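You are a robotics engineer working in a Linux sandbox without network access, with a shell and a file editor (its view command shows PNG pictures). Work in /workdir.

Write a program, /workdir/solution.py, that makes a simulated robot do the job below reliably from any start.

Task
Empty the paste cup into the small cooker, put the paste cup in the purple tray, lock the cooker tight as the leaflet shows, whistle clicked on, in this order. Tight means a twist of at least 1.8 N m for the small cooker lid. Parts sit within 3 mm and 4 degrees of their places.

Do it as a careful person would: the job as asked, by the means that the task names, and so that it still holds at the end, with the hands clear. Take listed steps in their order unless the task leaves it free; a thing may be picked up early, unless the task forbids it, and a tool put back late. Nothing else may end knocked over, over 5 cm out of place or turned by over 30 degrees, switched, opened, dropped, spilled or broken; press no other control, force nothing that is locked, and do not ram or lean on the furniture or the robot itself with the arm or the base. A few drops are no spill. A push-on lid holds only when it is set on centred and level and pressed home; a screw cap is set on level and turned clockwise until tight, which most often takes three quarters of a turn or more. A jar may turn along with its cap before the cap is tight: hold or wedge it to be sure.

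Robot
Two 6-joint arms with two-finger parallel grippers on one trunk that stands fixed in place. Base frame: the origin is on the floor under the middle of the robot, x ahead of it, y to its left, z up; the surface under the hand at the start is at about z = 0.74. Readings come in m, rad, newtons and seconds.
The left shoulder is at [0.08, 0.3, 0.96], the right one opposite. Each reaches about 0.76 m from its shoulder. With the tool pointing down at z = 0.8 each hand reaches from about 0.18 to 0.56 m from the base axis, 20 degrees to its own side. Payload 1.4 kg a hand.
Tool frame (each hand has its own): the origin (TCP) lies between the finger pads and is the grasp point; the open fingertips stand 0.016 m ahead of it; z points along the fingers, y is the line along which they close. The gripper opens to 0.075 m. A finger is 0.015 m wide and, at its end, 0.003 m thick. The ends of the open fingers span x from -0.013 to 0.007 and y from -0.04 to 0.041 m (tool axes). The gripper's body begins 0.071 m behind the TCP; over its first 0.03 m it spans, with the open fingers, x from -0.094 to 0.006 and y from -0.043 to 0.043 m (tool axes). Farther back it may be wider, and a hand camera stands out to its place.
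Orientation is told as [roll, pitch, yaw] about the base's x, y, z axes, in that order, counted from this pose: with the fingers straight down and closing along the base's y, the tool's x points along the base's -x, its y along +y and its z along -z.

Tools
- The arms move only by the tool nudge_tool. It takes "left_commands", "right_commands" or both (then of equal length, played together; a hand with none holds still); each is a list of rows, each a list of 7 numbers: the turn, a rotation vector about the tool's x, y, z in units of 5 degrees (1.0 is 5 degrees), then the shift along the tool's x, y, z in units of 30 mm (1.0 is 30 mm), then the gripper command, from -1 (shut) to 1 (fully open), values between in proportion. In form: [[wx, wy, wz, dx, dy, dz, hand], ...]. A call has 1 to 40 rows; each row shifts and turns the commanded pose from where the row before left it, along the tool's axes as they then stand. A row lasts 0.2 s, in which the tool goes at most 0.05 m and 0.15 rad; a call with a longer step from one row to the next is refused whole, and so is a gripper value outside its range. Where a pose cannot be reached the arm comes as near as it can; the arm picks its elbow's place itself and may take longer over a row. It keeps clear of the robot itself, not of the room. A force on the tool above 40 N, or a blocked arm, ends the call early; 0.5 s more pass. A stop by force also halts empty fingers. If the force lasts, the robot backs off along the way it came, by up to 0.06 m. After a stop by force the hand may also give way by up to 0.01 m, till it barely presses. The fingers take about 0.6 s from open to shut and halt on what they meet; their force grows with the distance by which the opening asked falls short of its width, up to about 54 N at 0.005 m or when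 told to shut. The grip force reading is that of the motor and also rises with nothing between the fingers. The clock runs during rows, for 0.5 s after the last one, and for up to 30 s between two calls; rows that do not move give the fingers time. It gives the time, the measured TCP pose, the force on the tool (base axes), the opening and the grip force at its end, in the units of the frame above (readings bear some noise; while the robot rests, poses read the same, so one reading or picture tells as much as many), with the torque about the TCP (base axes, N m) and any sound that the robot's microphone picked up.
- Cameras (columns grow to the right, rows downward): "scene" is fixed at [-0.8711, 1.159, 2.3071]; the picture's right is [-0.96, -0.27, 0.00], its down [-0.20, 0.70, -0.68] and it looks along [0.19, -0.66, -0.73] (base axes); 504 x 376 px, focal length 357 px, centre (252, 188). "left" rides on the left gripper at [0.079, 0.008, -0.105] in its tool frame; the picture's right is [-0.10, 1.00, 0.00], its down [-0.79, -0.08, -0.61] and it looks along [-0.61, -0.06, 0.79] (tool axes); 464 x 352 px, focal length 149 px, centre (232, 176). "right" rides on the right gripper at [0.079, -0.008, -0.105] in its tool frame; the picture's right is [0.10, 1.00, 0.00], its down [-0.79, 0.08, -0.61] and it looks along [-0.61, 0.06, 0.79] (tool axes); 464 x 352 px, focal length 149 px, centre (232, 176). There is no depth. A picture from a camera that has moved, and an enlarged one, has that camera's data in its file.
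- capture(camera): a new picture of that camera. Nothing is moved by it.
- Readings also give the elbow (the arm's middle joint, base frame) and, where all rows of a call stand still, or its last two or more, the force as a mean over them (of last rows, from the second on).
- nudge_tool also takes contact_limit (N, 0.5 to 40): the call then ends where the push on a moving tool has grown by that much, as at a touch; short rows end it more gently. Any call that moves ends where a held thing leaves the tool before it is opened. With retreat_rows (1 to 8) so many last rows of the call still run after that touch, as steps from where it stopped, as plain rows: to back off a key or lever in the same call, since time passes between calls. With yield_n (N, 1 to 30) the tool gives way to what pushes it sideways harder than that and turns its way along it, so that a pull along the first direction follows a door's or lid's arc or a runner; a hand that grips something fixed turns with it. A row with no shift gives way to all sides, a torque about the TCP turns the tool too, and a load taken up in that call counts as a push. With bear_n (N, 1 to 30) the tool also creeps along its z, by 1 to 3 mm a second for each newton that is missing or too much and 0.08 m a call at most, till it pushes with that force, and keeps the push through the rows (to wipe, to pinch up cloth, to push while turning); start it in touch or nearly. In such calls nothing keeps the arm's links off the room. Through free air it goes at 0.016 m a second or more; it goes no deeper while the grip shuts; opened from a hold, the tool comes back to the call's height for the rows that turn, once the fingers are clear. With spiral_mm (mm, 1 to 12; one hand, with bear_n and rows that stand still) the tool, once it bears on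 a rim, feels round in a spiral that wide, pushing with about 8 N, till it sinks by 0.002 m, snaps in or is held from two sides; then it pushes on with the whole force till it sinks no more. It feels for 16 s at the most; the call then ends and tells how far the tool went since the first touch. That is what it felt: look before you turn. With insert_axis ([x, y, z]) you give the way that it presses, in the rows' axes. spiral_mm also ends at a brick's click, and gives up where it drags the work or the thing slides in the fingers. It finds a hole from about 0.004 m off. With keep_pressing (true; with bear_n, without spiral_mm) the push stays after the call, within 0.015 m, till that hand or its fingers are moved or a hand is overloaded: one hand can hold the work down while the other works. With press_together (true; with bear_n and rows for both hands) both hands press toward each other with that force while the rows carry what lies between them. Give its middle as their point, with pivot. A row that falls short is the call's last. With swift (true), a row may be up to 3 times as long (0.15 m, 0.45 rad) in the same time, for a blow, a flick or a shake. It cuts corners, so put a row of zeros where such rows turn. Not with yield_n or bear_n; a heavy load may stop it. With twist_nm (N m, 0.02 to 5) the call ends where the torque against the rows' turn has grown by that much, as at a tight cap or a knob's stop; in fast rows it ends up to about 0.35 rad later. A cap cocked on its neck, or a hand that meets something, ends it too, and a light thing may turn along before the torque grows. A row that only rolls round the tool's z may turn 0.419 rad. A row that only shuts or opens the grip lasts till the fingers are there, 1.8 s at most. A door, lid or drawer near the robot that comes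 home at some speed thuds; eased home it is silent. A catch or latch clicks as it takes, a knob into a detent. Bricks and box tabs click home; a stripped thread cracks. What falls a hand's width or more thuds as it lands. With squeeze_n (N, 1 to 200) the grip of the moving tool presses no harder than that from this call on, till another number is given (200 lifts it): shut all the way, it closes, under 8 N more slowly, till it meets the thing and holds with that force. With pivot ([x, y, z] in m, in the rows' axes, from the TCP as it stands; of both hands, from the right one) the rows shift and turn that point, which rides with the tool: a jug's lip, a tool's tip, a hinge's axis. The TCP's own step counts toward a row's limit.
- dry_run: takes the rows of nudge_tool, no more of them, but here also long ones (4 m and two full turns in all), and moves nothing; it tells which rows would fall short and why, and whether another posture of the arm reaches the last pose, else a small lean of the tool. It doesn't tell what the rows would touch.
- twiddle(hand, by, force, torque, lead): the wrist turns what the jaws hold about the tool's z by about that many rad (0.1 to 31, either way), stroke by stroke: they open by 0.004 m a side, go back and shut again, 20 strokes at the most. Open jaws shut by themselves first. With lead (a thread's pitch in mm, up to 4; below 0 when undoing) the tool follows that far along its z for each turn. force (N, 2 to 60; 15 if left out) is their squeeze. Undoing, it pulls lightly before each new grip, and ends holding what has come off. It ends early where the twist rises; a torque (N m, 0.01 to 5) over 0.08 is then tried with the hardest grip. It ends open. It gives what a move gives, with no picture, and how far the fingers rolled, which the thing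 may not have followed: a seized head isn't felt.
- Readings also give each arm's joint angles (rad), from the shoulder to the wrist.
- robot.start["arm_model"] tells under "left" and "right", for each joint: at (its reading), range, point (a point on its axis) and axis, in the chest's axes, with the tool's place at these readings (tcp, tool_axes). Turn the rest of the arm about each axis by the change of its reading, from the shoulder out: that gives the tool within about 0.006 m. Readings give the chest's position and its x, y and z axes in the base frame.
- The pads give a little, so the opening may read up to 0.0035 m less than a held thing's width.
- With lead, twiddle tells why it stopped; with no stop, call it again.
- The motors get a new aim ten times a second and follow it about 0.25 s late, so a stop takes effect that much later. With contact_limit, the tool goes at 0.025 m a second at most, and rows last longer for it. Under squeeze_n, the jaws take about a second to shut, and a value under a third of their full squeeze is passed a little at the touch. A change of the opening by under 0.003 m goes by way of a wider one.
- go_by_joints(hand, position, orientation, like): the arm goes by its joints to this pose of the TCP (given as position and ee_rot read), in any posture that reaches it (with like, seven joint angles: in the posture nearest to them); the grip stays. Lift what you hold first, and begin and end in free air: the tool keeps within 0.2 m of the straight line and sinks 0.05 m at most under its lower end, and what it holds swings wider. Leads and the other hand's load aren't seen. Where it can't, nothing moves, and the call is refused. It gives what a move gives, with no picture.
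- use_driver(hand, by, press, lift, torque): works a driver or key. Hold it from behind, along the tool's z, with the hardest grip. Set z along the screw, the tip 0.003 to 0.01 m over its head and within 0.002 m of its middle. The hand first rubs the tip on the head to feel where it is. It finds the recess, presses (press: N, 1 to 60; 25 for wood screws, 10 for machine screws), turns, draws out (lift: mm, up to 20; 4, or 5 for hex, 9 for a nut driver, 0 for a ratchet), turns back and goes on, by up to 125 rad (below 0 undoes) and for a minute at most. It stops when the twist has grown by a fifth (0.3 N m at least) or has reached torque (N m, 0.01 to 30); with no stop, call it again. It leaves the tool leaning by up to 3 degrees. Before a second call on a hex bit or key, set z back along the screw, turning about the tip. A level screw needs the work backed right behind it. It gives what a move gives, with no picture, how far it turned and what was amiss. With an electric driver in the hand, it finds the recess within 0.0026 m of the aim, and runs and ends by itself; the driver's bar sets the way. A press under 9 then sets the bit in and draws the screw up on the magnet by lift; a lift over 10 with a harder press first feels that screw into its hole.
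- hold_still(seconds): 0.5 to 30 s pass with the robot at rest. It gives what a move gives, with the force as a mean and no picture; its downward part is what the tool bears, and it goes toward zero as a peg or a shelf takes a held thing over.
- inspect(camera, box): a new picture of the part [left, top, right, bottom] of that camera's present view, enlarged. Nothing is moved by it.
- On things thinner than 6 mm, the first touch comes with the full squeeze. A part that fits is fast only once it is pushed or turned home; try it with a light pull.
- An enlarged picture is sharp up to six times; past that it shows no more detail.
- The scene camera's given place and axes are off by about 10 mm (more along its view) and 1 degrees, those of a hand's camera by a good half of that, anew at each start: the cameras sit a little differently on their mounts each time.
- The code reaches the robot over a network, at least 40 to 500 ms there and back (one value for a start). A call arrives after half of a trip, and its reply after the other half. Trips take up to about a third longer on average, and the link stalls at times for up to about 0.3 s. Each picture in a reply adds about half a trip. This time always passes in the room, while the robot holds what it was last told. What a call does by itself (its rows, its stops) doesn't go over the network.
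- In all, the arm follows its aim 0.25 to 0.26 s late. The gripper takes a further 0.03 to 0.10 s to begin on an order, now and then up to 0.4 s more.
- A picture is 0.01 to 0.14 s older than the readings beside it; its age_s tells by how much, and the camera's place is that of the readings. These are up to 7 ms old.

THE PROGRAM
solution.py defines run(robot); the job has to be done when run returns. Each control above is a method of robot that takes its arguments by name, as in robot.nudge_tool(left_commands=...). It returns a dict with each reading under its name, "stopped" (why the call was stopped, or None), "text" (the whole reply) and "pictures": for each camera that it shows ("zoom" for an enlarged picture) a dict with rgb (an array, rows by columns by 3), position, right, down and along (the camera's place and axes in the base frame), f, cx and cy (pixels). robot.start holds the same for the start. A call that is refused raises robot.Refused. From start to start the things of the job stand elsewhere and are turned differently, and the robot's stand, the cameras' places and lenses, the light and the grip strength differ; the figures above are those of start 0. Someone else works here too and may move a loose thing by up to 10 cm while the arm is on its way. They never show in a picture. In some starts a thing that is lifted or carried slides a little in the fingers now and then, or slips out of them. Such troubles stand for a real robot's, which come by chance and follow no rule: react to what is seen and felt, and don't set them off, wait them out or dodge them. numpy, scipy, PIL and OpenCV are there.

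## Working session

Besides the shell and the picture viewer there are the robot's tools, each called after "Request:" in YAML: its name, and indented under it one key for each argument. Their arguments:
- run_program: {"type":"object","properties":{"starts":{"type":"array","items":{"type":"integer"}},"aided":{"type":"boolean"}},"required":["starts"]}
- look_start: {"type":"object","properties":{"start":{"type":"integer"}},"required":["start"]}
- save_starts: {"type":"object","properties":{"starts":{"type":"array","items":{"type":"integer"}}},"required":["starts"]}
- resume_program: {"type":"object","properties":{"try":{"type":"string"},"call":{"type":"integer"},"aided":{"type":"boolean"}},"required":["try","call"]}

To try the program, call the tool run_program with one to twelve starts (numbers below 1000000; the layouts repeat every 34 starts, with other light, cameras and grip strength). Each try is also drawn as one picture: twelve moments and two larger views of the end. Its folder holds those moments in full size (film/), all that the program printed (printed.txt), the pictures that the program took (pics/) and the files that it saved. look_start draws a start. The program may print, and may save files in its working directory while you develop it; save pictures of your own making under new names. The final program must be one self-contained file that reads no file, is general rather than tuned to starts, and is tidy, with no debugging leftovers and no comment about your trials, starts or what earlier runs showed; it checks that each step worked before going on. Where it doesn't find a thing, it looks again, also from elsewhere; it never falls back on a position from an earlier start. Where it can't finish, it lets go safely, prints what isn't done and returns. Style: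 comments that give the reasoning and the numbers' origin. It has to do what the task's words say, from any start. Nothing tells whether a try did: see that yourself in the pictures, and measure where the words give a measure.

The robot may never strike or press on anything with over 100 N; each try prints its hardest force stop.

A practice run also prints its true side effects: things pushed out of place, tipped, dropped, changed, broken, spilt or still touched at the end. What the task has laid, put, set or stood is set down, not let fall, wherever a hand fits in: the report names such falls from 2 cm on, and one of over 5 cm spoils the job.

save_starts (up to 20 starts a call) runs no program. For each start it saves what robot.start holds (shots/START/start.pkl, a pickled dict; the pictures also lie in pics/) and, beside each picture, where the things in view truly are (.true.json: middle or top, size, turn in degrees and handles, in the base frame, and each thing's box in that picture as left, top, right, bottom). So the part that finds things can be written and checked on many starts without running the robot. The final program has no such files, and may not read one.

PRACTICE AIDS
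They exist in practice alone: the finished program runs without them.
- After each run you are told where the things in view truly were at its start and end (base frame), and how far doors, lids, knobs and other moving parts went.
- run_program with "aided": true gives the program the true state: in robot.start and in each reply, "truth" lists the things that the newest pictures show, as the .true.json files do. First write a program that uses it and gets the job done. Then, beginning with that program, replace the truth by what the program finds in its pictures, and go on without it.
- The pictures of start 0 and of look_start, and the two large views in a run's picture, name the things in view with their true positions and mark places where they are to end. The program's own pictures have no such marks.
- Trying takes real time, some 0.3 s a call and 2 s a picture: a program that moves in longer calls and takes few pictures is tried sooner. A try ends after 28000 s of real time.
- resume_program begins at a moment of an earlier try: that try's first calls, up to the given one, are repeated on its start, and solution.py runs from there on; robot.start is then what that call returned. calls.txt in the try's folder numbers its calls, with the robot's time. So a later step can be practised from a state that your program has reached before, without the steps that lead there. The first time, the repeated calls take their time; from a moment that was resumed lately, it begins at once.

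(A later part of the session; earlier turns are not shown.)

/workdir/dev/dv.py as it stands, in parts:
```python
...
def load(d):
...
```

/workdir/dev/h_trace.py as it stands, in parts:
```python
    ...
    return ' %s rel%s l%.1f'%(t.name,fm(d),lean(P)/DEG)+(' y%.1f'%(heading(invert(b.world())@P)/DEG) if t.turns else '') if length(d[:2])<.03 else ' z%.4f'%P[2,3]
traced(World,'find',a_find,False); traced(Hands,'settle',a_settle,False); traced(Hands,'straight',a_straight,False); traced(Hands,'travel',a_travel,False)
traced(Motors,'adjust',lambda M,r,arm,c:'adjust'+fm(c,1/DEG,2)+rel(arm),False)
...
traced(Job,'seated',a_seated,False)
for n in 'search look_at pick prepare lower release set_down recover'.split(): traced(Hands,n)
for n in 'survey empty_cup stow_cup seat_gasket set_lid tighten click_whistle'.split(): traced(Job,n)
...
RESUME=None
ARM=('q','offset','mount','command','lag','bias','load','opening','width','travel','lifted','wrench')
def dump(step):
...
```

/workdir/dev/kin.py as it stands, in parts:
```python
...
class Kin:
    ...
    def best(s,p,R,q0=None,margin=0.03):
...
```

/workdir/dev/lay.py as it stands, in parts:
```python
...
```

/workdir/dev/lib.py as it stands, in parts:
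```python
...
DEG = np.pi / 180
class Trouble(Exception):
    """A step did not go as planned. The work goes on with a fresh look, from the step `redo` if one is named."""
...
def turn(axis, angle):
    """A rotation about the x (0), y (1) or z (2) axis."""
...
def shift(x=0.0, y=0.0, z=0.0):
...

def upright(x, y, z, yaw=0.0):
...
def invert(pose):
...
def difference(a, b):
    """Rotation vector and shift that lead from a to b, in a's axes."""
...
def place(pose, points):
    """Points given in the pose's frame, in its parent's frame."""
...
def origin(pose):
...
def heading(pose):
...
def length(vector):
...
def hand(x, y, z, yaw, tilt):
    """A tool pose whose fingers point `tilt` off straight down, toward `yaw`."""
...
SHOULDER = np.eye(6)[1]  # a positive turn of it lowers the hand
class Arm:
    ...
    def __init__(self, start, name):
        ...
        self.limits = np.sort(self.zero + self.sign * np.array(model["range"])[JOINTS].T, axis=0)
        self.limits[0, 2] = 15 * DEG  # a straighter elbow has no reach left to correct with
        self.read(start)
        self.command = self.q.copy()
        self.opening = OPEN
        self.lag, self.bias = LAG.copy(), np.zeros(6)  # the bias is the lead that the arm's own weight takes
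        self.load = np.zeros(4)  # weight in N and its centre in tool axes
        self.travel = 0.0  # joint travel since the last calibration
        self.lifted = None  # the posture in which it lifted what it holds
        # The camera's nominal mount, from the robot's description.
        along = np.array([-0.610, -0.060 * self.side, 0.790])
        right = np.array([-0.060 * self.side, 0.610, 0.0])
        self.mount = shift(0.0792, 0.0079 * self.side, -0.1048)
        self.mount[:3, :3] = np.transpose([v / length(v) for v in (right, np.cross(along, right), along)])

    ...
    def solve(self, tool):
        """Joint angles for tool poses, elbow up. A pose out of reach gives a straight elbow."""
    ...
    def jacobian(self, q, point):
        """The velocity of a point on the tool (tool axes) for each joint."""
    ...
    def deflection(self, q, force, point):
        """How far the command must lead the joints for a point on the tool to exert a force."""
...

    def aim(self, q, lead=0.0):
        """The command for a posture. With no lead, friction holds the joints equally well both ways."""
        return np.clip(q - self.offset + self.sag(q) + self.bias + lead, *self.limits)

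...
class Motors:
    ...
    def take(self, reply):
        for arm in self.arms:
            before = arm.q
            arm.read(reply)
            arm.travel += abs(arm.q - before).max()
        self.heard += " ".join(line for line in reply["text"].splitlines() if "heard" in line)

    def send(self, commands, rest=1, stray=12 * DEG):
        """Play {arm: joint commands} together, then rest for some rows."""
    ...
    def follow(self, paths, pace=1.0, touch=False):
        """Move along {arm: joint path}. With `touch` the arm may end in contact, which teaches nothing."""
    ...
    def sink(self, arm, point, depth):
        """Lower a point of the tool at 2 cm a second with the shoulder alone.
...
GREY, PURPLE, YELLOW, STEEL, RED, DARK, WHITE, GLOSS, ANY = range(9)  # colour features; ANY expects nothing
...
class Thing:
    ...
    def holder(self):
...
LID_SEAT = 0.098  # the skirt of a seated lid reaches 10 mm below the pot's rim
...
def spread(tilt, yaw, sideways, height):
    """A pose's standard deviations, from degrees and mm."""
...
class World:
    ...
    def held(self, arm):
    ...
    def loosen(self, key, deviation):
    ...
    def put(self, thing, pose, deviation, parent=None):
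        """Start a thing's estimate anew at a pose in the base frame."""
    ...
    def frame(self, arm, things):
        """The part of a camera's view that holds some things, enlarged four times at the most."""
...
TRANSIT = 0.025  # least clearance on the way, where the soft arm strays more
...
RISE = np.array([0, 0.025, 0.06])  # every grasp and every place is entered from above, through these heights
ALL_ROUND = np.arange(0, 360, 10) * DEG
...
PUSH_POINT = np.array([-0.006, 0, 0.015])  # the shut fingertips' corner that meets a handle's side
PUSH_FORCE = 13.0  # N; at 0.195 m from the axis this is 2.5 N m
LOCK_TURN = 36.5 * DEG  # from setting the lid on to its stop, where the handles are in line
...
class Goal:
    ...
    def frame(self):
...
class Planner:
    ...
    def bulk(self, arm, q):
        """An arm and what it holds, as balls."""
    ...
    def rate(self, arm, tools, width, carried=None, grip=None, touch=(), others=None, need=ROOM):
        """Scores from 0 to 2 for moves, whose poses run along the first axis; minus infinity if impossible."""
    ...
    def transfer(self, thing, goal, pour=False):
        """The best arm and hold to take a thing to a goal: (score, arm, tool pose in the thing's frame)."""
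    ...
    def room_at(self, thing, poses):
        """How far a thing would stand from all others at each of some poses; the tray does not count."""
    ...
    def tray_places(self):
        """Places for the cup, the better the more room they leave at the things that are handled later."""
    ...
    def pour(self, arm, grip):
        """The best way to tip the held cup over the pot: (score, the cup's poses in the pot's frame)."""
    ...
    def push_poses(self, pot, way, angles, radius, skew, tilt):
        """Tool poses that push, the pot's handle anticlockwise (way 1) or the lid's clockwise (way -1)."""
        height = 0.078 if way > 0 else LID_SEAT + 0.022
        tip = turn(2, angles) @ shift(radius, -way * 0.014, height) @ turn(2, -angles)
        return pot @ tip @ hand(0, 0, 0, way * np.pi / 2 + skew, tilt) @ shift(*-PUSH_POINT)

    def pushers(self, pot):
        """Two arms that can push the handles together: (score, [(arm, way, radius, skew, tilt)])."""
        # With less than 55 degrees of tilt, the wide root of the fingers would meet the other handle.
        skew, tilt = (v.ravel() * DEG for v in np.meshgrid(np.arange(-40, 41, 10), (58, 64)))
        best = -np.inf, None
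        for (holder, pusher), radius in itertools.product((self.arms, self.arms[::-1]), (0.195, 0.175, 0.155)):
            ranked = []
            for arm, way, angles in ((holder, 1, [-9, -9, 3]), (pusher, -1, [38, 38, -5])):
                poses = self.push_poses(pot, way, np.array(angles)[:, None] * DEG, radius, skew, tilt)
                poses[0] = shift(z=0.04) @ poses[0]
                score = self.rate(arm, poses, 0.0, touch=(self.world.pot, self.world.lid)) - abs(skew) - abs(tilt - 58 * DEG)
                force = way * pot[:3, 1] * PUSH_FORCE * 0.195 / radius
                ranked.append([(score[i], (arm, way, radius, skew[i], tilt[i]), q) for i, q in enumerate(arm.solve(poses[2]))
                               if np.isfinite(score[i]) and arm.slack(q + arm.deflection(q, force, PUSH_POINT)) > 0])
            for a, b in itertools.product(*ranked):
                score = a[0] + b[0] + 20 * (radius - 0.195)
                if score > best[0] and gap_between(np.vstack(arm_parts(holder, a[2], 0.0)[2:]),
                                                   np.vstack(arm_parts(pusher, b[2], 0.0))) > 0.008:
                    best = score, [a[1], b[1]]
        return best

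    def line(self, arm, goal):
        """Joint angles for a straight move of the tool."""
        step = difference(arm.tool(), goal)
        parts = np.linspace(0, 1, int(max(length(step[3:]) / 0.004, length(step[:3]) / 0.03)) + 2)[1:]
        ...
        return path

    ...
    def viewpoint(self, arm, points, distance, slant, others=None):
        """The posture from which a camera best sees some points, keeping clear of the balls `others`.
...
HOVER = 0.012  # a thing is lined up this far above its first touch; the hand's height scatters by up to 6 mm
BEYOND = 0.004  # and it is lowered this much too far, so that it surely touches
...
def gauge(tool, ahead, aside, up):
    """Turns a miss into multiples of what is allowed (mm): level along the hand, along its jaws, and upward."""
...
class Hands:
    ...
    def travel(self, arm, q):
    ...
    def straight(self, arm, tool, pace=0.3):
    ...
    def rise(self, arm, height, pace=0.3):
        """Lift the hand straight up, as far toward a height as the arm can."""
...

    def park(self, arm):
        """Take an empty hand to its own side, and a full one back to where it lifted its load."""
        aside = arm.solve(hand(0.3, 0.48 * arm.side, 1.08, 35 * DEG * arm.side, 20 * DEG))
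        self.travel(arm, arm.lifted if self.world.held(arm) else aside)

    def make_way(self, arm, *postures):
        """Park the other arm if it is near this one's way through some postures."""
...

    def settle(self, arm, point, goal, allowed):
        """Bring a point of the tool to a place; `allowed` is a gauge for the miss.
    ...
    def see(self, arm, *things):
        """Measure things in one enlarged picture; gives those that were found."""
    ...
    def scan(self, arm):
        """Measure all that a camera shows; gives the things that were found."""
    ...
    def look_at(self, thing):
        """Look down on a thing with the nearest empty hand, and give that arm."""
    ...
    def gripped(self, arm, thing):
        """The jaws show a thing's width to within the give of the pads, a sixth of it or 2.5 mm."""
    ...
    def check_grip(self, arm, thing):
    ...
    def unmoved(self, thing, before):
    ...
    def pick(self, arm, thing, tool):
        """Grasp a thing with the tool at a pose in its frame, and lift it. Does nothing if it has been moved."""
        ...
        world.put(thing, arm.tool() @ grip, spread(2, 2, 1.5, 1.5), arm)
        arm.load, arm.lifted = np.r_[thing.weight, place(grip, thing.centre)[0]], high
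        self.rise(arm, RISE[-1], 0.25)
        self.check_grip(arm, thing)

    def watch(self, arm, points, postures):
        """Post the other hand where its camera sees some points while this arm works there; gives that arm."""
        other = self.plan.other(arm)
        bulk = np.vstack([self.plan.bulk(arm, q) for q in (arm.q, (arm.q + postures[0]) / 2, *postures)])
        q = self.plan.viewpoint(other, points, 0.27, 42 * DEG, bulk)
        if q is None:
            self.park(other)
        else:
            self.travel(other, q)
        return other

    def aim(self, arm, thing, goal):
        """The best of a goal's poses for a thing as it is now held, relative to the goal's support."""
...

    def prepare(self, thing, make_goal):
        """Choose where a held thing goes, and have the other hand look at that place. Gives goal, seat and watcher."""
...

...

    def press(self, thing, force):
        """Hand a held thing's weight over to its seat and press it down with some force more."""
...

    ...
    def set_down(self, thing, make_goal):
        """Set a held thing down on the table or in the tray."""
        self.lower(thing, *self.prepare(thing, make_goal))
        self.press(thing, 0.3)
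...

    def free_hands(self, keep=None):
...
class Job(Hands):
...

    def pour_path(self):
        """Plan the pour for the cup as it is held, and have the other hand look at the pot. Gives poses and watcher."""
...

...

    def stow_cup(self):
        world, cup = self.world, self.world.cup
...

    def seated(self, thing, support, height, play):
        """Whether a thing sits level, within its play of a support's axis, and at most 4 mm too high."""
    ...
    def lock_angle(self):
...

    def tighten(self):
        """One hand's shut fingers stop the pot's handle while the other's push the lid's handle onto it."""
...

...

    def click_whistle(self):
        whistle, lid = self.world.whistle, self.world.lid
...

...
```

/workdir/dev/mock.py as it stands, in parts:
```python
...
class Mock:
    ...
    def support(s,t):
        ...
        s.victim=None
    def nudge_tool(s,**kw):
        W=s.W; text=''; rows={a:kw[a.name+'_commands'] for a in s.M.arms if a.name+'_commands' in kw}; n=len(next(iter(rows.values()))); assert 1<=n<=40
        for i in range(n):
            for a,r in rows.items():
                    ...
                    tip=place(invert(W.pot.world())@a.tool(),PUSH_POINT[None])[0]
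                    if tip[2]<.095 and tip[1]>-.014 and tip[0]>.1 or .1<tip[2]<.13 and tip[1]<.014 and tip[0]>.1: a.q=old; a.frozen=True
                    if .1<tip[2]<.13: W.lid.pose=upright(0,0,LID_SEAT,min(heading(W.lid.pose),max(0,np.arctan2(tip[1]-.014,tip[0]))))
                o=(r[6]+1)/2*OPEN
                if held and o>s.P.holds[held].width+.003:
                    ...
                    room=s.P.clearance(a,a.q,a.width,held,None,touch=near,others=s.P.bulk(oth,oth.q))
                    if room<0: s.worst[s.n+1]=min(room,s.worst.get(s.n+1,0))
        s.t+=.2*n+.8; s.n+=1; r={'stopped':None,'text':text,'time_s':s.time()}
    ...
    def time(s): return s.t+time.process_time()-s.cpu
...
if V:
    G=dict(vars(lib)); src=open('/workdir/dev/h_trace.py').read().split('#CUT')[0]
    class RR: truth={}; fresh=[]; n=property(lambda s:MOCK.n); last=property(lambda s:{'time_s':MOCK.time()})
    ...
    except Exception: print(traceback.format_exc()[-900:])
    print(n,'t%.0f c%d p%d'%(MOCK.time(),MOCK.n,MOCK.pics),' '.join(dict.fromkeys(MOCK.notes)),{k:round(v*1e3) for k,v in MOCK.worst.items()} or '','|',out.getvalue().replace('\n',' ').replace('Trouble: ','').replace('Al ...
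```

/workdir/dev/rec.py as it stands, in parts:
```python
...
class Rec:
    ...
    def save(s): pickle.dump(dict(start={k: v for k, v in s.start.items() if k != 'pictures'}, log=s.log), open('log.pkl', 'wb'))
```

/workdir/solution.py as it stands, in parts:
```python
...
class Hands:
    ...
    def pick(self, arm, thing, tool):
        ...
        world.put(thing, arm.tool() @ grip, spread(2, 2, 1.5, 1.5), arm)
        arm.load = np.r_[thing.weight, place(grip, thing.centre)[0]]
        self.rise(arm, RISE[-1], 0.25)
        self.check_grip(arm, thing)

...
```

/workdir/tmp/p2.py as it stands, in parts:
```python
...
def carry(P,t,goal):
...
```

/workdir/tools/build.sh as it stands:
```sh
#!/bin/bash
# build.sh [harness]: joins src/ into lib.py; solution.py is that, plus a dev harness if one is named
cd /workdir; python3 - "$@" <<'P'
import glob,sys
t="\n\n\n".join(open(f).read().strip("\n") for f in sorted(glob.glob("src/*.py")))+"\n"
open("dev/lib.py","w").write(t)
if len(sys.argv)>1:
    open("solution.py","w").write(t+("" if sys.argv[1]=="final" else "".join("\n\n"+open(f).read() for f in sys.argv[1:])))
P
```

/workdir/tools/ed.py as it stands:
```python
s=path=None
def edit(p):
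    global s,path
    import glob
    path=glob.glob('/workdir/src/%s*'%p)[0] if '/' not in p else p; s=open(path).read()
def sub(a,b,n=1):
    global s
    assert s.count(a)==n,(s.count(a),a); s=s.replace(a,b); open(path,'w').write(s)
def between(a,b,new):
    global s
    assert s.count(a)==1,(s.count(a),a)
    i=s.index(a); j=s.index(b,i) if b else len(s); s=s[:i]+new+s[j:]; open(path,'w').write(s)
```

```bash
cd /workdir && cut -c1-300 tmp/mockA.txt tmp/mockB.txt; uptime
```

```text
0 t446 c139 p44 C g0.4 l1.1/26.2 {95: -7, 96: -21, 97: -25, 98: -25, 99: -31, 100: -31, 102: -29, 103: -35, 104: -39, 105: -39, 107: -19, 108: -19, 113: -19, 118: -19, 123: -19, 128: -19, 134: -19, 136: -19, 137: -19, 138: -19, 139: -19} | no free way was found. no free way was found. no free way wa
2 t535 c217 p52 C g1.0 l1.8/26.2 {102: -7, 103: -11, 104: -25, 105: -34, 106: -36, 107: -27, 109: -33, 110: -37, 111: -40, 112: -37, 114: -19, 115: -18, 132: -3, 133: -9, 134: -22, 135: -28, 136: -34, 137: -34, 139: -29, 140: -34, 141: -38, 142: -38, 144: -18, 145: -18, 161: -8, 162: -18, 163: -26, 
4 t245 c101 p42 C G  | the pot is not where it was. not found: pot. not found: pot. not found: pot. not found: pot. not found: pot. Not done: lay the gasket in the rim; set the lid on; turn the lid tight; click the whistle on. 
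6 t204 c87 p39 C  | the tray is not where it was. the tray is not where it was. the tray is not where it was. the tray is not where it was. the tray is not where it was. the tray is not where it was. Not done: put the cup in the tray; lay the gasket in the rim; set the lid on; turn the lid tight; cl
8 t222 c87 p37 C G  | the pot is not where it was. the pot is not where it was. the pot is not where it was. the pot is not where it was. the pot is not where it was. the pot is not where it was. Not done: lay the gasket in the rim; set the lid on; turn the lid tight; click the whistle on. 
10 t188 c81 p34 C  | the tray is not where it was. not found: tray. not found: tray. not found: tray. not found: tray. not found: tray. Not done: put the cup in the tray; lay the gasket in the rim; set the lid on; turn the lid tight; click the whistle on. 
12 t183 c81 p34 C  | the tray is not where it was. not found: tray. not found: tray. not found: tray. not found: tray. not found: tray. Not done: put the cup in the tray; lay the gasket in the rim; set the lid on; turn the lid tight; click the whistle on. 
14 t187 c81 p34 C  | the tray is not where it was. not found: tray. not found: tray. not found: tray. not found: tray. not found: tray. Not done: put the cup in the tray; lay the gasket in the rim; set the lid on; turn the lid tight; click the whistle on. 
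16 t239 c102 p42 C G  | the pot is not where it was. not found: pot. not found: pot. not found: pot. not found: pot. not found: pot. Not done: lay the gasket in the rim; set the lid on; turn the lid tight; click the whistle on. 
18 t574 c259 p54 C g0.6 l1.6/26.5 {94: -2, 95: -14, 96: -26, 97: -26, 98: -24, 99: -18, 100: -12, 103: -50, 104: -33, 105: -66, 107: -66, 108: -61, 123: -4, 124: -17, 125: -27, 126: -27, 127: -25, 128: -16, 129: -11, 132: -48, 133: -29, 134: -64, 136: -64, 137: -63, 153: -5, 154: -17, 155: -24, 156:
1 t203 c85 p36 C  | the tray is not where it was. the tray is not where it was. the tray is not where it was. the tray is not where it was. the tray is not where it was. the tray is not where it was. Not done: put the cup in the tray; lay the gasket in the rim; set the lid on; turn the lid tight; cl
3 t206 c85 p36 C  | the tray is not where it was. the tray is not where it was. the tray is not where it was. the tray is not where it was. the tray is not where it was. the tray is not where it was. Not done: put the cup in the tray; lay the gasket in the rim; set the lid on; turn the lid tight; cl
5 t576 c264 p56 C g0.5 l1.9/25.6 {99: -6, 100: -11, 101: -24, 102: -31, 103: -33, 104: -19, 109: -28, 111: -24, 129: -4, 130: -11, 131: -23, 132: -32, 133: -33, 134: -19, 139: -28, 141: -26, 158: -5, 159: -10, 160: -25, 161: -31, 162: -33, 163: -18, 168: -26, 170: -24, 189: -10, 190: -27, 191: -32, 
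7 t189 c81 p34 C  | the tray is not where it was. not found: tray. not found: tray. not found: tray. not found: tray. not found: tray. Not done: put the cup in the tray; lay the gasket in the rim; set the lid on; turn the lid tight; click the whistle on. 
9 t599 c233 p57 C G g0.5 l1.6/26.4 {115: -3, 116: -8, 117: -24, 118: -24, 119: -23, 120: -17, 121: -12, 122: -6, 125: -7, 126: -26, 128: -25, 146: -7, 147: -18, 148: -25, 149: -25, 150: -37, 151: -31, 153: -20, 154: -30, 155: -36, 156: -36, 158: -22, 159: -21, 176: -6, 177: -15, 178: -25, 179: -32, 
11 t640 c265 p54 C g1.1 l2.2/26.2 {94: -8, 95: -9, 96: -24, 97: -29, 98: -34, 99: -27, 100: -10, 102: -5, 103: -11, 104: -66, 106: -63, 108: -63, 113: -64, 115: 0, 126: -12, 127: -18, 128: -33, 129: -36, 130: -33, 131: -17, 133: -32, 134: -13, 135: -16, 136: -62, 138: -62, 139: -52, 157: -11, 158: -
13 t155 c67 p29 C  | the tray is not where it was. the tray is not where it was. the tray is not where it was. the tray is not where it was. the tray is not where it was. the tray is not where it was. Not done: put the cup in the tray; lay the gasket in the rim; set the lid on; turn the lid tight; c
15 t183 c81 p34 C  | the tray is not where it was. not found: tray. not found: tray. not found: tray. not found: tray. not found: tray. Not done: put the cup in the tray; lay the gasket in the rim; set the lid on; turn the lid tight; click the whistle on. 
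17 t205 c87 p39 C  | the tray is not where it was. the tray is not where it was. the tray is not where it was. the tray is not where it was. the tray is not where it was. the tray is not where it was. Not done: put the cup in the tray; lay the gasket in the rim; set the lid on; turn the lid tight; c
19 t158 c67 p29 C  | the tray is not where it was. the tray is not where it was. the tray is not where it was. the tray is not where it was. the tray is not where it was. the tray is not where it was. Not done: put the cup in the tray; lay the gasket in the rim; set the lid on; turn the lid tight; c
21 t210 c91 p39 C  | the tray is not where it was. not found: tray. not found: tray. not found: tray. not found: tray. not found: tray. Not done: put the cup in the tray; lay the gasket in the rim; set the lid on; turn the lid tight; click the whistle on. 
23 t546 c263 p55 C g0.8 l1.6/26.7 {94: -3, 95: -15, 96: -27, 97: -27, 98: -26, 99: -20, 100: -12, 102: -49, 103: -58, 104: -42, 105: -63, 107: -60, 108: -60, 124: -4, 125: -14, 126: -23, 127: -24, 128: -24, 129: -18, 130: -11, 132: -28, 133: -59, 134: -39, 135: -61, 137: -60, 138: -58, 155: -1, 156:
25 t449 c144 p44 C g0.7 l2.6/26.3 {100: -7, 101: -24, 102: -24, 103: -21, 104: -20, 105: -32, 106: -32, 108: -30, 109: -34, 110: -34, 112: -22, 113: -22, 118: -22, 123: -22, 128: -22, 133: -22, 139: -22, 141: -22, 142: -22, 143: -22, 144: -22} | no free way was found. no free way was found. no free 
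 19:59:09 up  4:08,  0 users,  load average: 2.13, 1.85, 1.10
```

```bash
cd /workdir && kill -- -$(cat /tmp/bash_jobs.1000/bc1107df0fc0/pid); export OMP_NUM_THREADS=1 OPENBLAS_NUM_THREADS=1; (timeout 40 python3 dev/mock.py -v 10 > tmp/a.txt 2>&1 &  timeout 40 python3 dev/mock.py -v 4 > tmp/b.txt 2>&1; wait); (timeout 60 python3 -u dev/mock.py -v 0 > tmp/c.txt 2>&1 &  timeout 40 python3 dev/mock.py -v 6 > tmp/d.txt 2>&1; wait); grep -A32 -m1 stow_cup tmp/a.txt | cut -c1-110; echo; grep -A12 -m1 "prepare gasket" tmp/b.txt | cut -c1-110;echo; grep -A12 -m1 stow_cup tmp/d.txt | cut -c1-110; grep -A30 -m1 "tighten" tmp/c.txt | cut -c1-150
```

```text
 23  75.6 stow_cup
 23  75.7  set_down cup 
 23  75.7   prepare cup 
 24  76.6    MISS l cup s0.14
 25  81.5    travel r (0.300,-0.480,1.080) t20 miss(0.0,-0.2,0.1,0.1,-0.0,-0.1)
 26  82.5    TROUBLE the tray is not where it was
Trouble: the tray is not where it was.
 26  82.5 recover 
 27  85.2  straight l to(0.522,-0.001,0.966) miss(-0.7,0.3,-1.7) rot(0.2,0.2,-0.3)
 28  89.4  travel l (0.395,-0.183,0.897) t55 miss(-0.0,0.3,-0.5,1.1,-0.0,0.0)
 28  89.4  search 
 29  91.9   travel r (0.330,-0.300,1.080) t20 miss(0.0,0.1,0.0,-0.1,0.0,-0.1)
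 30  92.8   MISS r pot s0.12
 30  92.9   MISS r cup s0.23
 30  92.9   MISS r gasket s0.17
 30  92.9   travel l (0.395,-0.183,0.897) t55 miss(-0.0,0.3,-0.5,1.1,-0.0,0.0)
 30  92.9    TROUBLE there is no room where the hand should go
 31  95.5   travel r (0.440,-0.420,1.000) t12 miss(0.0,-0.2,-0.1,0.2,-0.1,-0.0)
 32  96.4   MISS r cup s0.14
 32  96.4   travel l (0.395,-0.183,0.897) t55 miss(-0.0,0.3,-0.5,1.1,-0.0,0.0)
 32  96.4    TROUBLE there is no room where the hand should go
 32  96.4   travel l (0.395,-0.183,0.897) t55 miss(-0.0,0.3,-0.5,1.1,-0.0,0.0)
 32  96.5    TROUBLE there is no room where the hand should go
 33  98.6   travel r (0.500,-0.450,0.990) t32 miss(0.0,0.1,-0.0,0.0,-0.1,-0.1)
 34  99.5   MISS r pot s0.24
 35 102.3   travel r (0.280,-0.450,1.040) t5 miss(-0.0,-0.1,0.0,0.1,-0.0,0.0)
 36 103.2   MISS r cup s0.11
 36 103.3   travel l (0.395,-0.183,0.897) t55 miss(-0.0,0.3,-0.5,1.1,-0.0,0.0)
 36 103.3    TROUBLE there is no room where the hand should go
 36 103.3   TROUBLE not found: tray
Trouble: not found: tray.
 36 103.3 recover 
 36 103.3  travel l (0.395,-0.183,0.897) t55 miss(-0.0,0.3,-0.5,1.1,-0.0,0.0)

 46 133.4  prepare gasket 
 47 134.8   travel l (0.300,0.480,1.080) t20 miss(-0.0,-0.0,-0.2,0.0,0.0,-0.1)
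 48 135.8   TROUBLE the pot is not where it was
Trouble: the pot is not where it was.
 48 135.8 recover 
 49 137.7  travel r (0.385,0.227,0.880) t38 miss(-0.0,-0.1,-0.1,0.2,-0.1,0.0)
 49 137.7  search 
 49 137.7   travel r (0.385,0.227,0.880) t38 miss(-0.0,-0.1,-0.1,0.2,-0.1,0.0)
 50 140.2   travel l (0.330,0.300,1.080) t19 miss(-0.0,0.0,-0.1,-0.1,-0.1,0.0)
 51 141.2   MISS l pot s0.26
 51 141.2   travel r (0.385,0.227,0.880) t38 miss(-0.0,-0.1,-0.1,0.2,-0.1,0.0)
 51 141.2    TROUBLE there is no room where the hand should go
 51 141.2   travel r (0.385,0.227,0.880) t38 miss(-0.0,-0.1,-0.1,0.2,-0.1,0.0)

 24  76.1 stow_cup
 24  76.2  set_down cup 
 24  76.2   prepare cup 
 26  81.7    travel r (0.300,-0.480,1.080) t19 miss(-0.0,0.0,-0.1,-0.2,-0.0,0.1)
 27  82.7    MISS r pot s0.15
 27  82.7    TROUBLE the tray is not where it was
Trouble: the tray is not where it was.
 27  82.7 recover 
 28  85.4  straight l to(0.425,-0.109,0.968) miss(-0.2,0.3,0.1) rot(-0.1,0.0,0.1)
 29  89.8  travel l (0.361,-0.230,0.897) t55 miss(0.1,0.0,0.3,0.0,-0.2,0.1)
 29  89.8  search 
 29  89.8   travel l (0.361,-0.230,0.897) t55 miss(0.1,0.0,0.3,0.0,-0.2,0.1)
 30  92.3   travel r (0.330,-0.300,1.080) t20 miss(0.1,0.1,0.2,-0.0,0.1,0.0)
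 82 205.6 tighten
 82 205.6  SEATED True lid (1.2,-0.4) up -0.0 tilt 0.0 yaw 26.2
 83 208.3  travel l (0.419,-0.039,0.871) t58 miss(-0.1,-0.7,-1.2,-0.2,1.6,-3.1)
 85 213.0  travel r (0.362,-0.138,0.913) t58 miss(0.1,-0.0,0.1,-0.1,0.1,0.0)
 86 213.9  MISS r pot s0.17
 87 216.9  settled (0.5,-0.6,-0.3)
 87 216.9  settled (0.0,-0.2,0.2)
 89 221.1  push l tip(197,-14,75) tw2.50 F(0,0,0) r tip(196,14,120) tw2.50 F(0,0,0)
 90 222.8  push l tip(197,-14,75) tw2.50 F(0,0,0) r tip(196,14,120) tw2.50 F(0,0,0)
 91 224.4  push l tip(197,-14,75) tw2.50 F(0,0,0) r tip(196,14,120) tw2.50 F(0,0,0)
 92 226.1  push l tip(197,-14,75) tw2.50 F(0,0,0) r tip(196,14,120) tw2.50 F(0,0,0)
 93 227.8  push l tip(197,-14,75) tw2.50 F(0,0,0) r tip(193,4,132) tw0.00 F(0,0,0)
 94 229.5  push l tip(197,-14,75) tw2.50 F(0,0,0) r tip(192,-14,150) tw0.00 F(0,0,0)
 95 231.1  push l tip(197,-14,75) tw2.50 F(0,0,0) r tip(190,-36,156) tw0.00 F(0,0,0)
 96 232.8  push l tip(197,-14,75) tw2.50 F(0,0,0) r tip(184,-63,164) tw0.00 F(0,0,0)
 97 234.5  push l tip(197,-14,75) tw2.50 F(0,0,0) r tip(173,-91,171) tw0.00 F(0,0,0)
 98 236.1  push l tip(197,-14,75) tw2.50 F(0,0,0) r tip(154,-123,183) tw0.00 F(0,0,0)
 99 237.8  push l tip(223,34,95) tw0.00 F(0,0,0) r tip(129,-156,195) tw0.00 F(0,0,0)
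100 239.7  push l tip(223,34,95) tw2.50 F(0,0,0) r tip(58,-205,201) tw0.00 F(0,0,0)
101 241.6  push l tip(223,34,95) tw2.50 F(0,0,0) r tip(-36,-217,199) tw0.00 F(0,0,0)
102 243.9  push l tip(223,34,95) tw2.50 F(0,0,0) r tip(-101,-165,64) tw0.00 F(0,0,0)
103 245.7  push l tip(223,34,95) tw2.50 F(0,0,0) r tip(-149,-105,60) tw0.00 F(0,0,0)
104 247.6  push l tip(223,34,95) tw2.50 F(0,0,0) r tip(-190,-31,54) tw0.00 F(0,0,0)
106 252.8  straight l to(0.405,-0.045,0.895) miss(-1.4,0.8,-4.4) rot(0.3,0.0,-0.5)
107 254.4  straight r to(0.652,-0.185,0.773) miss(0.0,0.0,0.0) rot(0.0,0.0,0.0)
107 254.4  look_at lid
107 258.6    TROUBLE no free way was found
Trouble: no free way was found.
107 258.6 recover 
108 260.3  straight r to(0.652,-0.185,0.773) miss(0.0,0.0,0.0) rot(0.0,0.0,0.0)
108 260.3  search 
```

```bash
cd /workdir && python3 - <<'E'
import sys; sys.path[:0]=['tools']
from PIL import Image
import json
ims=[]
for s in (0,1,6,10,14,22):
    im=Image.open(f'shots/{s}/pics/000_scene.png').convert('RGB'); j=json.load(open(f'shots/{s}/pics/000_scene.json')); print(s,j.get('position'),j.get('f'))
    ims.append(im)
W=Image.new('RGB',(504*3,376*2))
for i,im in enumerate(ims): W.paste(im,(504*(i%3),376*(i//3)))
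W.save('tmp/m.png')
E
```

```text
0 [-0.8711, 1.159, 2.3071] 357.2
1 [-0.7218, -1.5584, 2.1032] 352.6
6 [-1.0624, -1.7886, 1.7824] 340.8
10 [0.0298, -0.003, 1.4781] 214.8
14 [-1.2413, 0.9829, 1.8914] 328.2
22 [-0.8785, -1.2532, 1.984] 283.3
```

View /workdir/tmp/m.png

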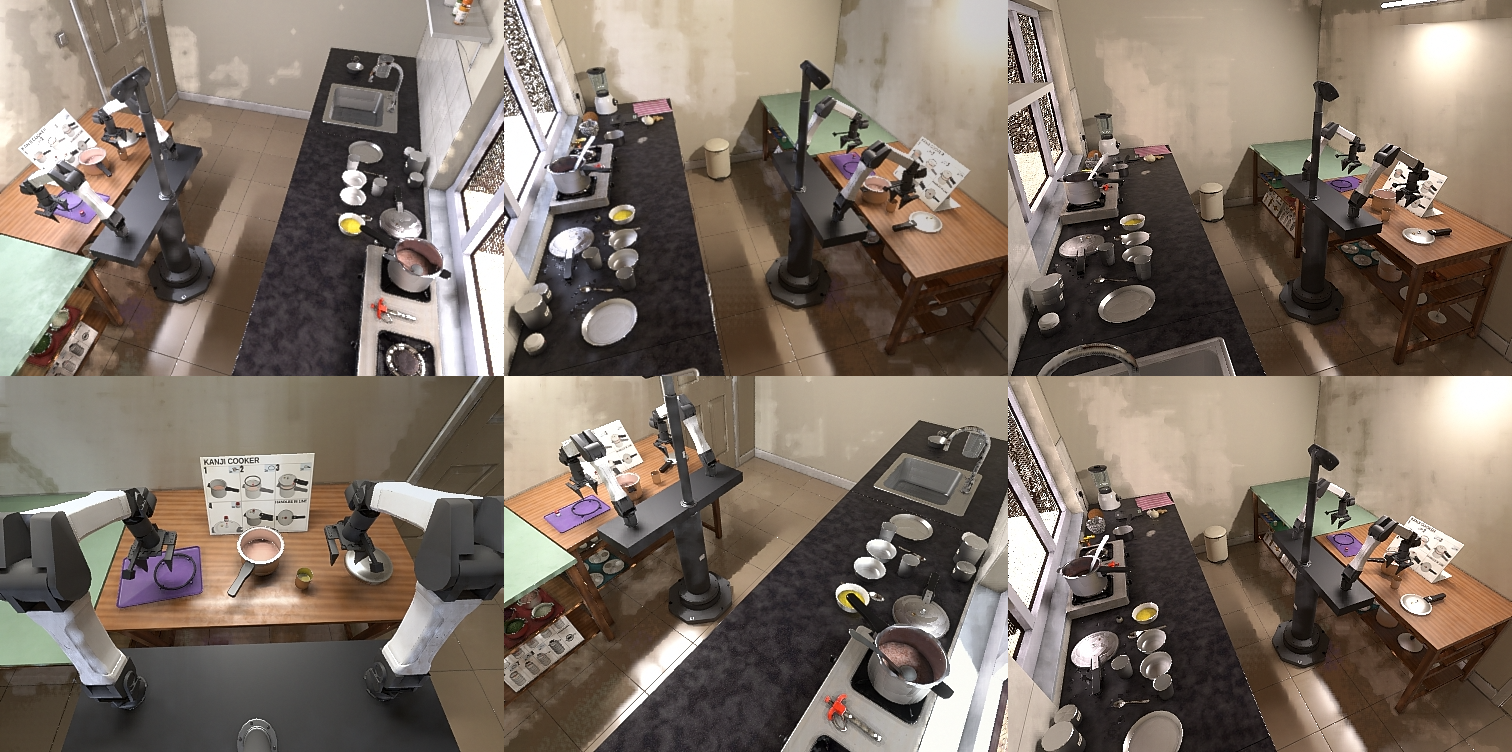

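```bash
cd /workdir && PYTHONPATH=tools python3 - <<'E'
from ed import *
edit('20')
sub("        self.lifted = None  # the posture in which it lifted what it holds\n","")
edit('50')
sub('''    def line(self, arm, goal):''','''    def aside(self, arm):
        """A posture high on the arm's own side, with anything that it holds upright."""
        thing = self.world.held(arm)
        if thing is None:
            return arm.solve(hand(0.3, 0.48 * arm.side, 1.08, 35 * DEG * arm.side, 20 * DEG))
        x, z, yaw = (v.ravel() for v in np.meshgrid((0.32, 0.4, 0.48), (0.86, 0.92, 0.98), ALL_ROUND))
        tools = upright(x, 0.52 * arm.side, z, yaw) @ invert(thing.pose)
        score = self.rate(arm, tools[None], arm.width, thing, thing.pose, need=TRANSIT)
        return arm.solve(tools[np.argmax(score + z)])

    def line(self, arm, goal):''')
edit('60')
between('    def park(self, arm):','    def make_way','''    def park(self, arm):
        self.travel(arm, self.plan.aside(arm))

''')
sub('''        arm.load, arm.lifted = np.r_[thing.weight, place(grip, thing.centre)[0]], high
''','''        arm.load = np.r_[thing.weight, place(grip, thing.centre)[0]]
''')
between('    def watch(self, arm, points, postures):','    def aim(','''    def watch(self, arm, points, postures):
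        """Go to the first of some postures, and post the other hand to see some points meanwhile. Gives that arm."""
        self.make_way(arm, *postures)
        self.travel(arm, postures[0])
        other = self.plan.other(arm)
        q = self.plan.viewpoint(other, points, 0.27, 42 * DEG, np.vstack(self.plan.bulk(arm, postures)))
        if q is not None:
            self.travel(other, q)
        return other

''')
between('    def prepare(self, thing, make_goal):','    def press(','''    def carry(self, thing, make_goal):
        """Carry a held thing high over its goal and make sure that this is still there. Gives goal, seat and watcher."""
        arm = thing.holder()
        self.see(arm, thing)
        for _ in range(3):
            goal = make_goal()
            seat = self.aim(arm, thing, goal)
            if seat is None:
                raise Trouble("the %s cannot be brought to its place as it is held" % thing.name)
            before = goal.frame() @ seat
            points = place(before, thing.skin)
            if goal.support:
                points = np.vstack([points, place(goal.frame(), goal.support.skin)])
            postures = arm.solve(shift(z=np.array([RISE[-1] - 0.01, 0])) @ before @ invert(thing.pose))
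            watcher = self.watch(arm, points, postures)
            if goal.support not in [None, *self.scan(watcher)] and goal.support not in self.scan(arm):
                raise Trouble("the %s is not where it was" % goal.support.name)
            after = goal.frame() @ seat
            free = goal.entry is not None or self.plan.room_at(thing, after[None]) > 0.005
            if free and length(origin(after - before)) < 0.02:
                return goal, seat, watcher
        raise Trouble("the place for the %s keeps changing" % thing.name)

    def lower(self, thing, goal, seat, watcher):
        """Line a held thing up over its seat by sight, and lower it until it touches."""
        arm, exact, before = thing.holder(), goal.entry is not None, goal.frame() @ seat
        for looks in range(5 if exact else 1):
            self.check_grip(arm, thing)
            if looks:
                seen = self.see(watcher, goal.support, thing) + self.see(arm, goal.support, thing)
                if len(set(seen)) < 2 or length(origin(goal.frame() @ seat - before)) > 0.02:
                    raise Trouble("the %s could not be lined up" % thing.name)
            else:
                self.see(arm, thing)
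            # The thing hovers on the arc along which the shoulder will lower it.
            point = origin(thing.pose)
            q = arm.solve(shift(z=goal.entry or 0.0) @ goal.frame() @ seat @ invert(thing.pose))
            arc = arm.jacobian(q, point)[:, 1]
            hover = arm.tool(q + SHOULDER * HOVER / arc[2])
            # It may miss that arc by 0.8 mm, a step of the sticky wrist, and be 7 mm off along it.
            allowed = np.array([[1, 0, -arc[0] / arc[2]], [0, 1, -arc[1] / arc[2]], [0, 0, 0.12]]) / 0.0008
            miss = abs(allowed @ origin(hover @ thing.pose - thing.world())).max()
            askew = length(difference(arm.tool(), hover)[:3]) > 2 * DEG
            if looks and miss < 1.15 + 0.15 * looks and not askew:
                break
            if miss > 6 or askew or not looks:
                self.straight(arm, hover, 0.25)
            if exact:
                self.settle(arm, point, origin(hover @ thing.pose), allowed)
        self.motors.sink(arm, point, origin(thing.world() - goal.frame() @ seat)[2] + BEYOND)

''')
sub('self.prepare(thing, make_goal)','self.carry(thing, make_goal)')
sub('''        for arm in self.arms:
            if self.world.held(arm):
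                self.make_way(arm, arm.lifted)
                self.park(arm)
''','''        for arm in sorted(self.arms, key=lambda arm: self.world.held(arm) is not None):
            self.park(arm)
''')
edit('70')
sub('self.prepare(','self.carry(',3)
between('    def pour_path(self):','    def stow_cup','''    def aim_cup(self):
        """Hold the cup over the pot, tipped by 30 degrees, well short of running. Gives the poses for the whole pour."""
        cup, pot = self.world.cup, self.world.pot
        arm = cup.holder()
        self.see(arm, cup)
        score, poses = self.plan.pour(arm, cup.pose)
        if not np.isfinite(score):
            self.free_hands()
            raise Trouble("the cup cannot be tipped over the pot as it is held")
        before, path = pot.world(), arm.solve(pot.world() @ poses @ invert(cup.pose))
        watcher = self.watch(arm, place(before, pot.skin), path[[0, 3, 7, -1]])
        self.motors.follow({arm: path[:4]}, 0.5)
        self.see(arm, cup)
        if not self.gripped(arm, cup) or pot not in self.scan(watcher) or not self.unmoved(pot, before):
            self.motors.follow({arm: path[3::-1]}, 0.5)
            self.check_grip(arm, cup)
            raise Trouble("the pot is not where it was")
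        return poses

    def empty_cup(self):
        cup, pot = self.world.cup, self.world.pot
        for _ in range(3):
            if not cup.holder():
                score, arm, tool = self.plan.transfer(cup, self.plan.tray_places(), pour=True)
                if not np.isfinite(score):
                    raise Trouble("no grasp of the cup allows pouring")
                self.pick(arm, cup, tool)
        if not cup.holder():
            raise Trouble("the cup keeps moving")
        arm, poses = cup.holder(), self.aim_cup()
        path = arm.solve(pot.world() @ poses @ invert(cup.pose))
        self.motors.follow({arm: path[4:]}, 0.28)
        # The paste is thick: it gets time, and a light shake for what clings.
        self.motors.send({arm: [arm.command]}, rest=20)
        self.motors.follow({arm: path[[-2, -1, -2, -1]]}, 0.8)
        self.motors.send({arm: [arm.command]}, rest=15)
        cup.weight = arm.load[0] = 0.6
        cup.spots = [(STEEL, points, weight) for _, points, weight in cup.spots]
        self.motors.follow({arm: path[::-1]}, 0.6)

''')
between('    def tighten(self):','    def click_whistle','''    def squeeze(self, roles, poses):
        """Push the handles together, a newton harder each time. Gives the angle left and the twist that was felt."""
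        pot, radius, twist = self.world.pot.world(), roles[0][2], 0.0
        for force in np.r_[2:PUSH_FORCE + 5.1] * 0.195 / radius:
            tips = {way: place(invert(pot) @ arm.tool(), PUSH_POINT[None])[0] for arm, way, *_ in roles}
            apart = np.diff([np.arctan2(tips[way][1] + way * 0.014, tips[way][0]) for way in (1, -1)])[0]
            if apart < -7 * DEG or any(abs(tips[way][2] - PUSH_HEIGHT[way]) > 0.012 for way in tips):
                return 0.0, 0.0  # a hand has slipped off
            if twist > 2.2 and force * radius > (PUSH_FORCE + 0.5) * 0.195:
                break
            # Each hand is aimed where it is now, but at its proper height and radius; what the command
            # leads by is the force. The pot's side is aimed at its first place, so that nothing drifts.
            across, commands = (pot @ turn(2, apart / 2))[:3, 1], {}
            for (arm, way, *_), tool in zip(roles, poses(0, apart).values()):
                q = arm.solve(tool)
                commands[arm] = [arm.aim(q, arm.deflection(q, way * force * across, PUSH_POINT))]
            self.motors.send(commands, rest=3, stray=25 * DEG)
            # Friction makes the hand that holds read low, so the smaller reading is a lower bound.
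            twist = min(abs(arm.wrench[2] + np.cross(origin(arm.tool() - pot), arm.wrench[3:])[2]) for arm in self.arms)
        return apart, twist

    def tighten(self):
        """One hand's shut fingers stop the pot's handle while the other's push the lid's handle onto it."""
        world, plan, lid, pot = self.world, self.plan, self.world.lid, self.world.pot
        if not self.seated(lid, pot, LID_SEAT, 0.005):
            raise Trouble("the lid is not in its seat", redo=self.set_lid)
        roles, before = plan.pushers(pot.world()), pot.world()
        if roles is None:
            raise Trouble("the handles are out of reach")

        def poses(pot_angle, lid_angle):
            return {arm: plan.push_poses(pot.world(), way, pot_angle if way > 0 else lid_angle, *pose)
                    for arm, way, *pose in roles}

        for arm, *_ in roles:
            q = arm.solve(shift(z=0.05) @ poses(-8 * DEG, self.lock_angle() + 8 * DEG)[arm])
            if arm is roles[0][0]:
                self.make_way(arm, q)
            arm.opening = 0.0
            self.travel(arm, q)
            if lid not in self.see(arm, lid, pot) or not self.unmoved(pot, before):
                raise Trouble("the cooker is not where it was")
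        beside = poses(-5 * DEG, self.lock_angle() + 5 * DEG)
        self.motors.follow({arm: plan.line(arm, tool) for arm, tool in beside.items()}, 0.3)
        for arm, tool in beside.items():
            self.settle(arm, PUSH_POINT, place(tool, PUSH_POINT[None])[0], gauge(tool, 6, 4, 2))
        touching = poses(0, self.lock_angle())
        self.motors.follow({arm: plan.line(arm, tool) for arm, tool in touching.items()}, 0.15, touch=True)
        apart, twist = self.squeeze(roles, poses)
        self.motors.send({arm: np.linspace(arm.command, arm.aim(arm.solve(tool)), 8)
                          for arm, tool in poses(-6 * DEG, apart + 6 * DEG).items()})
        for arm in self.arms:
            self.rise(arm, 0.07, 0.4)
        world.loosen(pot, spread(0, 3, 3, 0))
        world.put(lid, pot.world() @ upright(0, 0, LID_SEAT, apart), spread(0.5, 3, 1, 1), pot)
        self.look_at(lid)
        if twist < 1.8 or self.lock_angle() > 6 * DEG:
            raise Trouble("the lid is not tight")

''')
edit('50')
sub('''        height = 0.078 if way > 0 else LID_SEAT + 0.022
        tip = turn(2, angles) @ shift(radius, -way * 0.014, height)''','''        tip = turn(2, angles) @ shift(radius, -way * 0.014, PUSH_HEIGHT[way])''')
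sub('PUSH_FORCE = 13.0','PUSH_HEIGHT = {1: 0.078, -1: LID_SEAT + 0.022}  # on the pot\'s handle, and on the lid\'s\nPUSH_FORCE = 13.0')
sub('together: (score, [(arm, way, radius, skew, tilt)])."""','together, as (arm, way, radius, skew, tilt) each; or None."""')
sub('''                    best = score, [a[1], b[1]]
        return best
''','''                    best = score, [a[1], b[1]]
        return best[1]
''')
edit('/workdir/dev/h_trace.py')
sub("'travel','lifted',","'travel',"); sub('pick prepare lower','pick carry lower')
edit('/workdir/dev/mock.py')
between("                    if tip[2]<.095 and","                o=(r[6]+1)","""                    was=place(invert(W.pot.world())@a.tool(old),PUSH_POINT[None])[0]
                    if was[0]>.1 and (was[2]<.095 and tip[1]>-.014 and was[1]<0 or .1<was[2]<.13 and tip[1]<.014 and was[1]>0): a.q=old; a.frozen=True; tip=was
                    if .1<tip[2]<.13 and tip[1]>0 and tip[0]>.1: W.lid.pose=upright(0,0,LID_SEAT,min(heading(W.lid.pose),max(0,np.arctan2(tip[1]-.014,tip[0])-.1*a.frozen)))
""")
sub("if room<0: s.worst","if room<0 and not (a.width<.001 and oth.width<.001 and room>-.012): s.worst")
sub("{k:round(v*1e3) for k,v in MOCK.worst.items()} or ''","dict(list({k:round(v*1e3) for k,v in MOCK.worst.items()}.items())[:5]) or ''")
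sub("    def nudge_tool(s,**kw):\n","    def nudge_tool(s,**kw):\n        if s.n>260: raise TimeoutError\n")
E
tools/build.sh dev/rec.py dev/h_trace.py; export OMP_NUM_THREADS=1 OPENBLAS_NUM_THREADS=1; (python3 dev/mock.py 0 4 6 10 > tmp/a.txt 2>&1 & python3 dev/mock.py 2 5 1 3 > tmp/b.txt 2>&1; wait); cut -c1-300 tmp/a.txt tmp/b.txt
```

```text
0 t479 c202 p59 C g0.9 l1.3/26.4 w1.6  | the lid is not tight. the lid is not tight. the lid is not tight. OK 
4 t651 c255 p85 C g0.3 l2.1/26.4 W  | the lid is not tight. the lid is not tight. the lid is not tight. the whistle could not be lined up. the whistle could not be lined up. the whistle could not be lined up. the whistle could not be lined up. the whistle could not be lined up. the whistle could not
6 t577 c226 p65 C g0.4 L l2.0/26.6 w1.3  | the lid is not tight. the lid is not tight. the lid is not tight. the lid is not tight. OK 
10 t513 c201 p59 C g0.5 L l3.7/26.7 w2.4  | the lid is not tight. the lid is not tight. the lid is not tight. OK 
2 t529 c214 p58 C g0.5 l2.4/26.2 w2.8  | the lid is not tight. the lid is not tight. the lid is not tight. the lid is not tight. OK 
b.py", line 1512, in set_down
    self.lower(thing, *self.carry(thing, make_goal))
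    ~~~~~~~~~~^^^^^^^^^^^^^^^^^^^^^^^^^^^^^^^^^^^^^^
  File "/workdir/dev/lib.py", line 1490, in lower
    self.straight(arm, hover, 0.25)
    ~~~~~~~~~~~~~^^^^^^^^^^^^^^^^^^
  File "/workdir/dev/lib.py", line 1305, in straight
    self.motors.follow({arm: self.plan.line(arm, tool)}, pace)
    ~~~~~~~~~~~~~~~~~~^^^^^^^^^^^^^^^^^^^^^^^^^^^^^^^^^^^^^^^^
  File "/workdir/dev/lib.py", line 311, in follow
    self.send({arm: plan[0] for arm, plan in plans.items()})
    ~~~~~~~~~^^^^^^^^^^^^^^^^^^^^^^^^^^^^^^^^^^^^^^^^^^^^^^^
  File "/workdir/dev/lib.py", line 294, in send
    reply = self.robot.nudge_tool(**{a.name + "_commands": r[first:first + 40] for a, r in rows.items()})
  File "/workdir/dev/mock.py", line 27, in nudge_tool
    if s.n>260: raise TimeoutError
                ^^^^^^^^^^^^^^^^^^
TimeoutError

5 t746 c261 p91 C g1.0 l2.6/25.7  | no free way was found. no free way was found. no free way was found. no free way was found. no free way was found. no free way was found. no free way was found. no free way was found. the lid is not tight. the whistle could not be lined up. the whistle could not b
1 t542 c215 p67 C g0.8 L l2.5/25.2 w0.9  | the lid could not be lined up. the lid is not tight. the lid is not tight. OK 
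3 t532 c208 p61 C g1.2 L l1.5/26.2 W w2.5  | the lid is not tight. the lid is not tight. OK 
```

```bash
cd /workdir && export OMP_NUM_THREADS=1 OPENBLAS_NUM_THREADS=1; (timeout 100 python3 -u dev/mock.py -v 4 > tmp/a.txt 2>&1 & timeout 100 python3 -u dev/mock.py -v 5 > tmp/b.txt 2>&1; wait);  grep -A32 -m1 "tighten" tmp/a.txt | cut -c1-130 | awk 'NR<9||NR>20'; grep -A12 -m1 "carry whistle" tmp/a.txt | cut -c1-120; echo; grep -B8 -A6 -m1 "no free way" tmp/b.txt | cut -c1-130
```

```text
 81 203.9 tighten
 81 203.9  SEATED True lid (0.2,2.3) up -0.0 tilt 0.0 yaw 26.4
 82 207.9  travel r (0.300,-0.480,1.080) t19 miss(-0.1,0.0,0.2,0.2,0.1,-0.1)
 83 210.6  travel l (0.369,0.011,0.871) t58 miss(-0.0,0.1,0.0,0.2,0.0,-0.1)
 85 216.0  travel r (0.305,-0.177,0.913) t58 miss(0.0,0.1,0.2,0.2,0.0,-0.1)
 86 216.9  MISS r pot s0.18
 87 220.1  settled (0.0,-0.0,-1.0)
 87 220.1  settled (0.2,-0.2,0.8)
 99 249.4  travel l (0.300,0.480,1.080) t20 miss(0.1,0.1,0.1,-0.1,-0.0,-0.2)
100 253.0  travel r (0.300,-0.480,1.080) t19 miss(-0.1,0.0,0.1,-0.0,0.0,-0.0)
100 253.0  search 
101 255.5   travel r (0.330,-0.300,1.080) t19 miss(-0.0,0.1,0.1,0.1,0.0,0.0)
102 256.4   MISS r pot s0.20
102 256.5 tighten
102 256.5  SEATED True lid (0.9,0.3) up -0.0 tilt 0.0 yaw 6.9
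103 262.8  travel l (0.369,0.011,0.871) t58 miss(0.0,0.2,0.2,-0.0,-0.1,0.0)
104 263.7  MISS l pot s0.28
105 267.2  travel r (0.307,-0.111,0.913) t58 miss(-0.0,-0.1,-0.1,-0.1,-0.1,0.0)
106 268.2  MISS r pot s0.18
107 271.4  settled (0.1,0.3,0.8)
107 271.4  settled (0.1,0.0,0.4)
168 417.3  carry whistle 
169 418.2   MISS l whistle s0.26
170 421.8   travel r (0.300,-0.480,1.080) t19 miss(-0.0,0.1,0.1,-0.1,-0.1,-0.0)
171 427.7   travel l (0.506,-0.134,0.946) t48 miss(-0.0,0.0,0.1,-0.1,-0.1,0.1)
172 432.0   travel r (0.373,-0.147,1.017) t45 miss(-0.1,-0.2,-0.0,0.1,0.1,-0.0)
173 432.9   MISS r pot s0.17
173 433.0  lower whistle goal:lid  right
174 433.9   MISS l whistle s0.24
175 436.1   straight l to(0.507,-0.135,0.919) miss(-0.2,0.4,-2.3) rot(-0.1,0.2,-0.1)
175 436.1   settled (0.0,0.3,-0.4)
177 437.9   MISS l whistle s0.24
177 437.9   TROUBLE the whistle could not be lined up
Trouble: the whistle could not be lined up.

  5  10.5   MISS r lid s0.24
  5  10.6   MISS r gasket s0.12
  6  13.3   straight r to(0.458,-0.315,0.842) miss(1.1,-0.6,0.6) rot(0.1,-0.2,0.1)
  8  16.8   straight r to(0.458,-0.315,0.787) miss(0.2,-0.3,1.3) rot(0.1,-0.2,0.1)
  8  16.8   settled (0.1,-0.1,0.3)
  9  18.4   jaws r 0 -> 53.5
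 10  21.6   straight r to(0.458,-0.315,0.848) miss(-0.9,0.0,-0.0) rot(-0.0,0.1,0.0)
 12  30.0  travel r (0.506,-0.096,0.911) t55 miss(0.1,-0.1,0.2,0.1,-0.1,-0.0)
 12  36.2   TROUBLE no free way was found
Trouble: no free way was found.
 12  36.2 recover 
 13  39.1  straight r to(0.505,-0.097,0.971) miss(0.8,0.6,-1.0) rot(-0.1,-0.0,0.1)
 14  41.6  travel l (0.300,0.480,1.080) t20 miss(-0.0,-0.0,0.0,-0.1,0.0,0.0)
 15  47.4  travel r (0.320,-0.520,1.028) t55 miss(0.0,-0.1,0.1,-0.1,0.2,-0.2)
 15  47.4  search 
```

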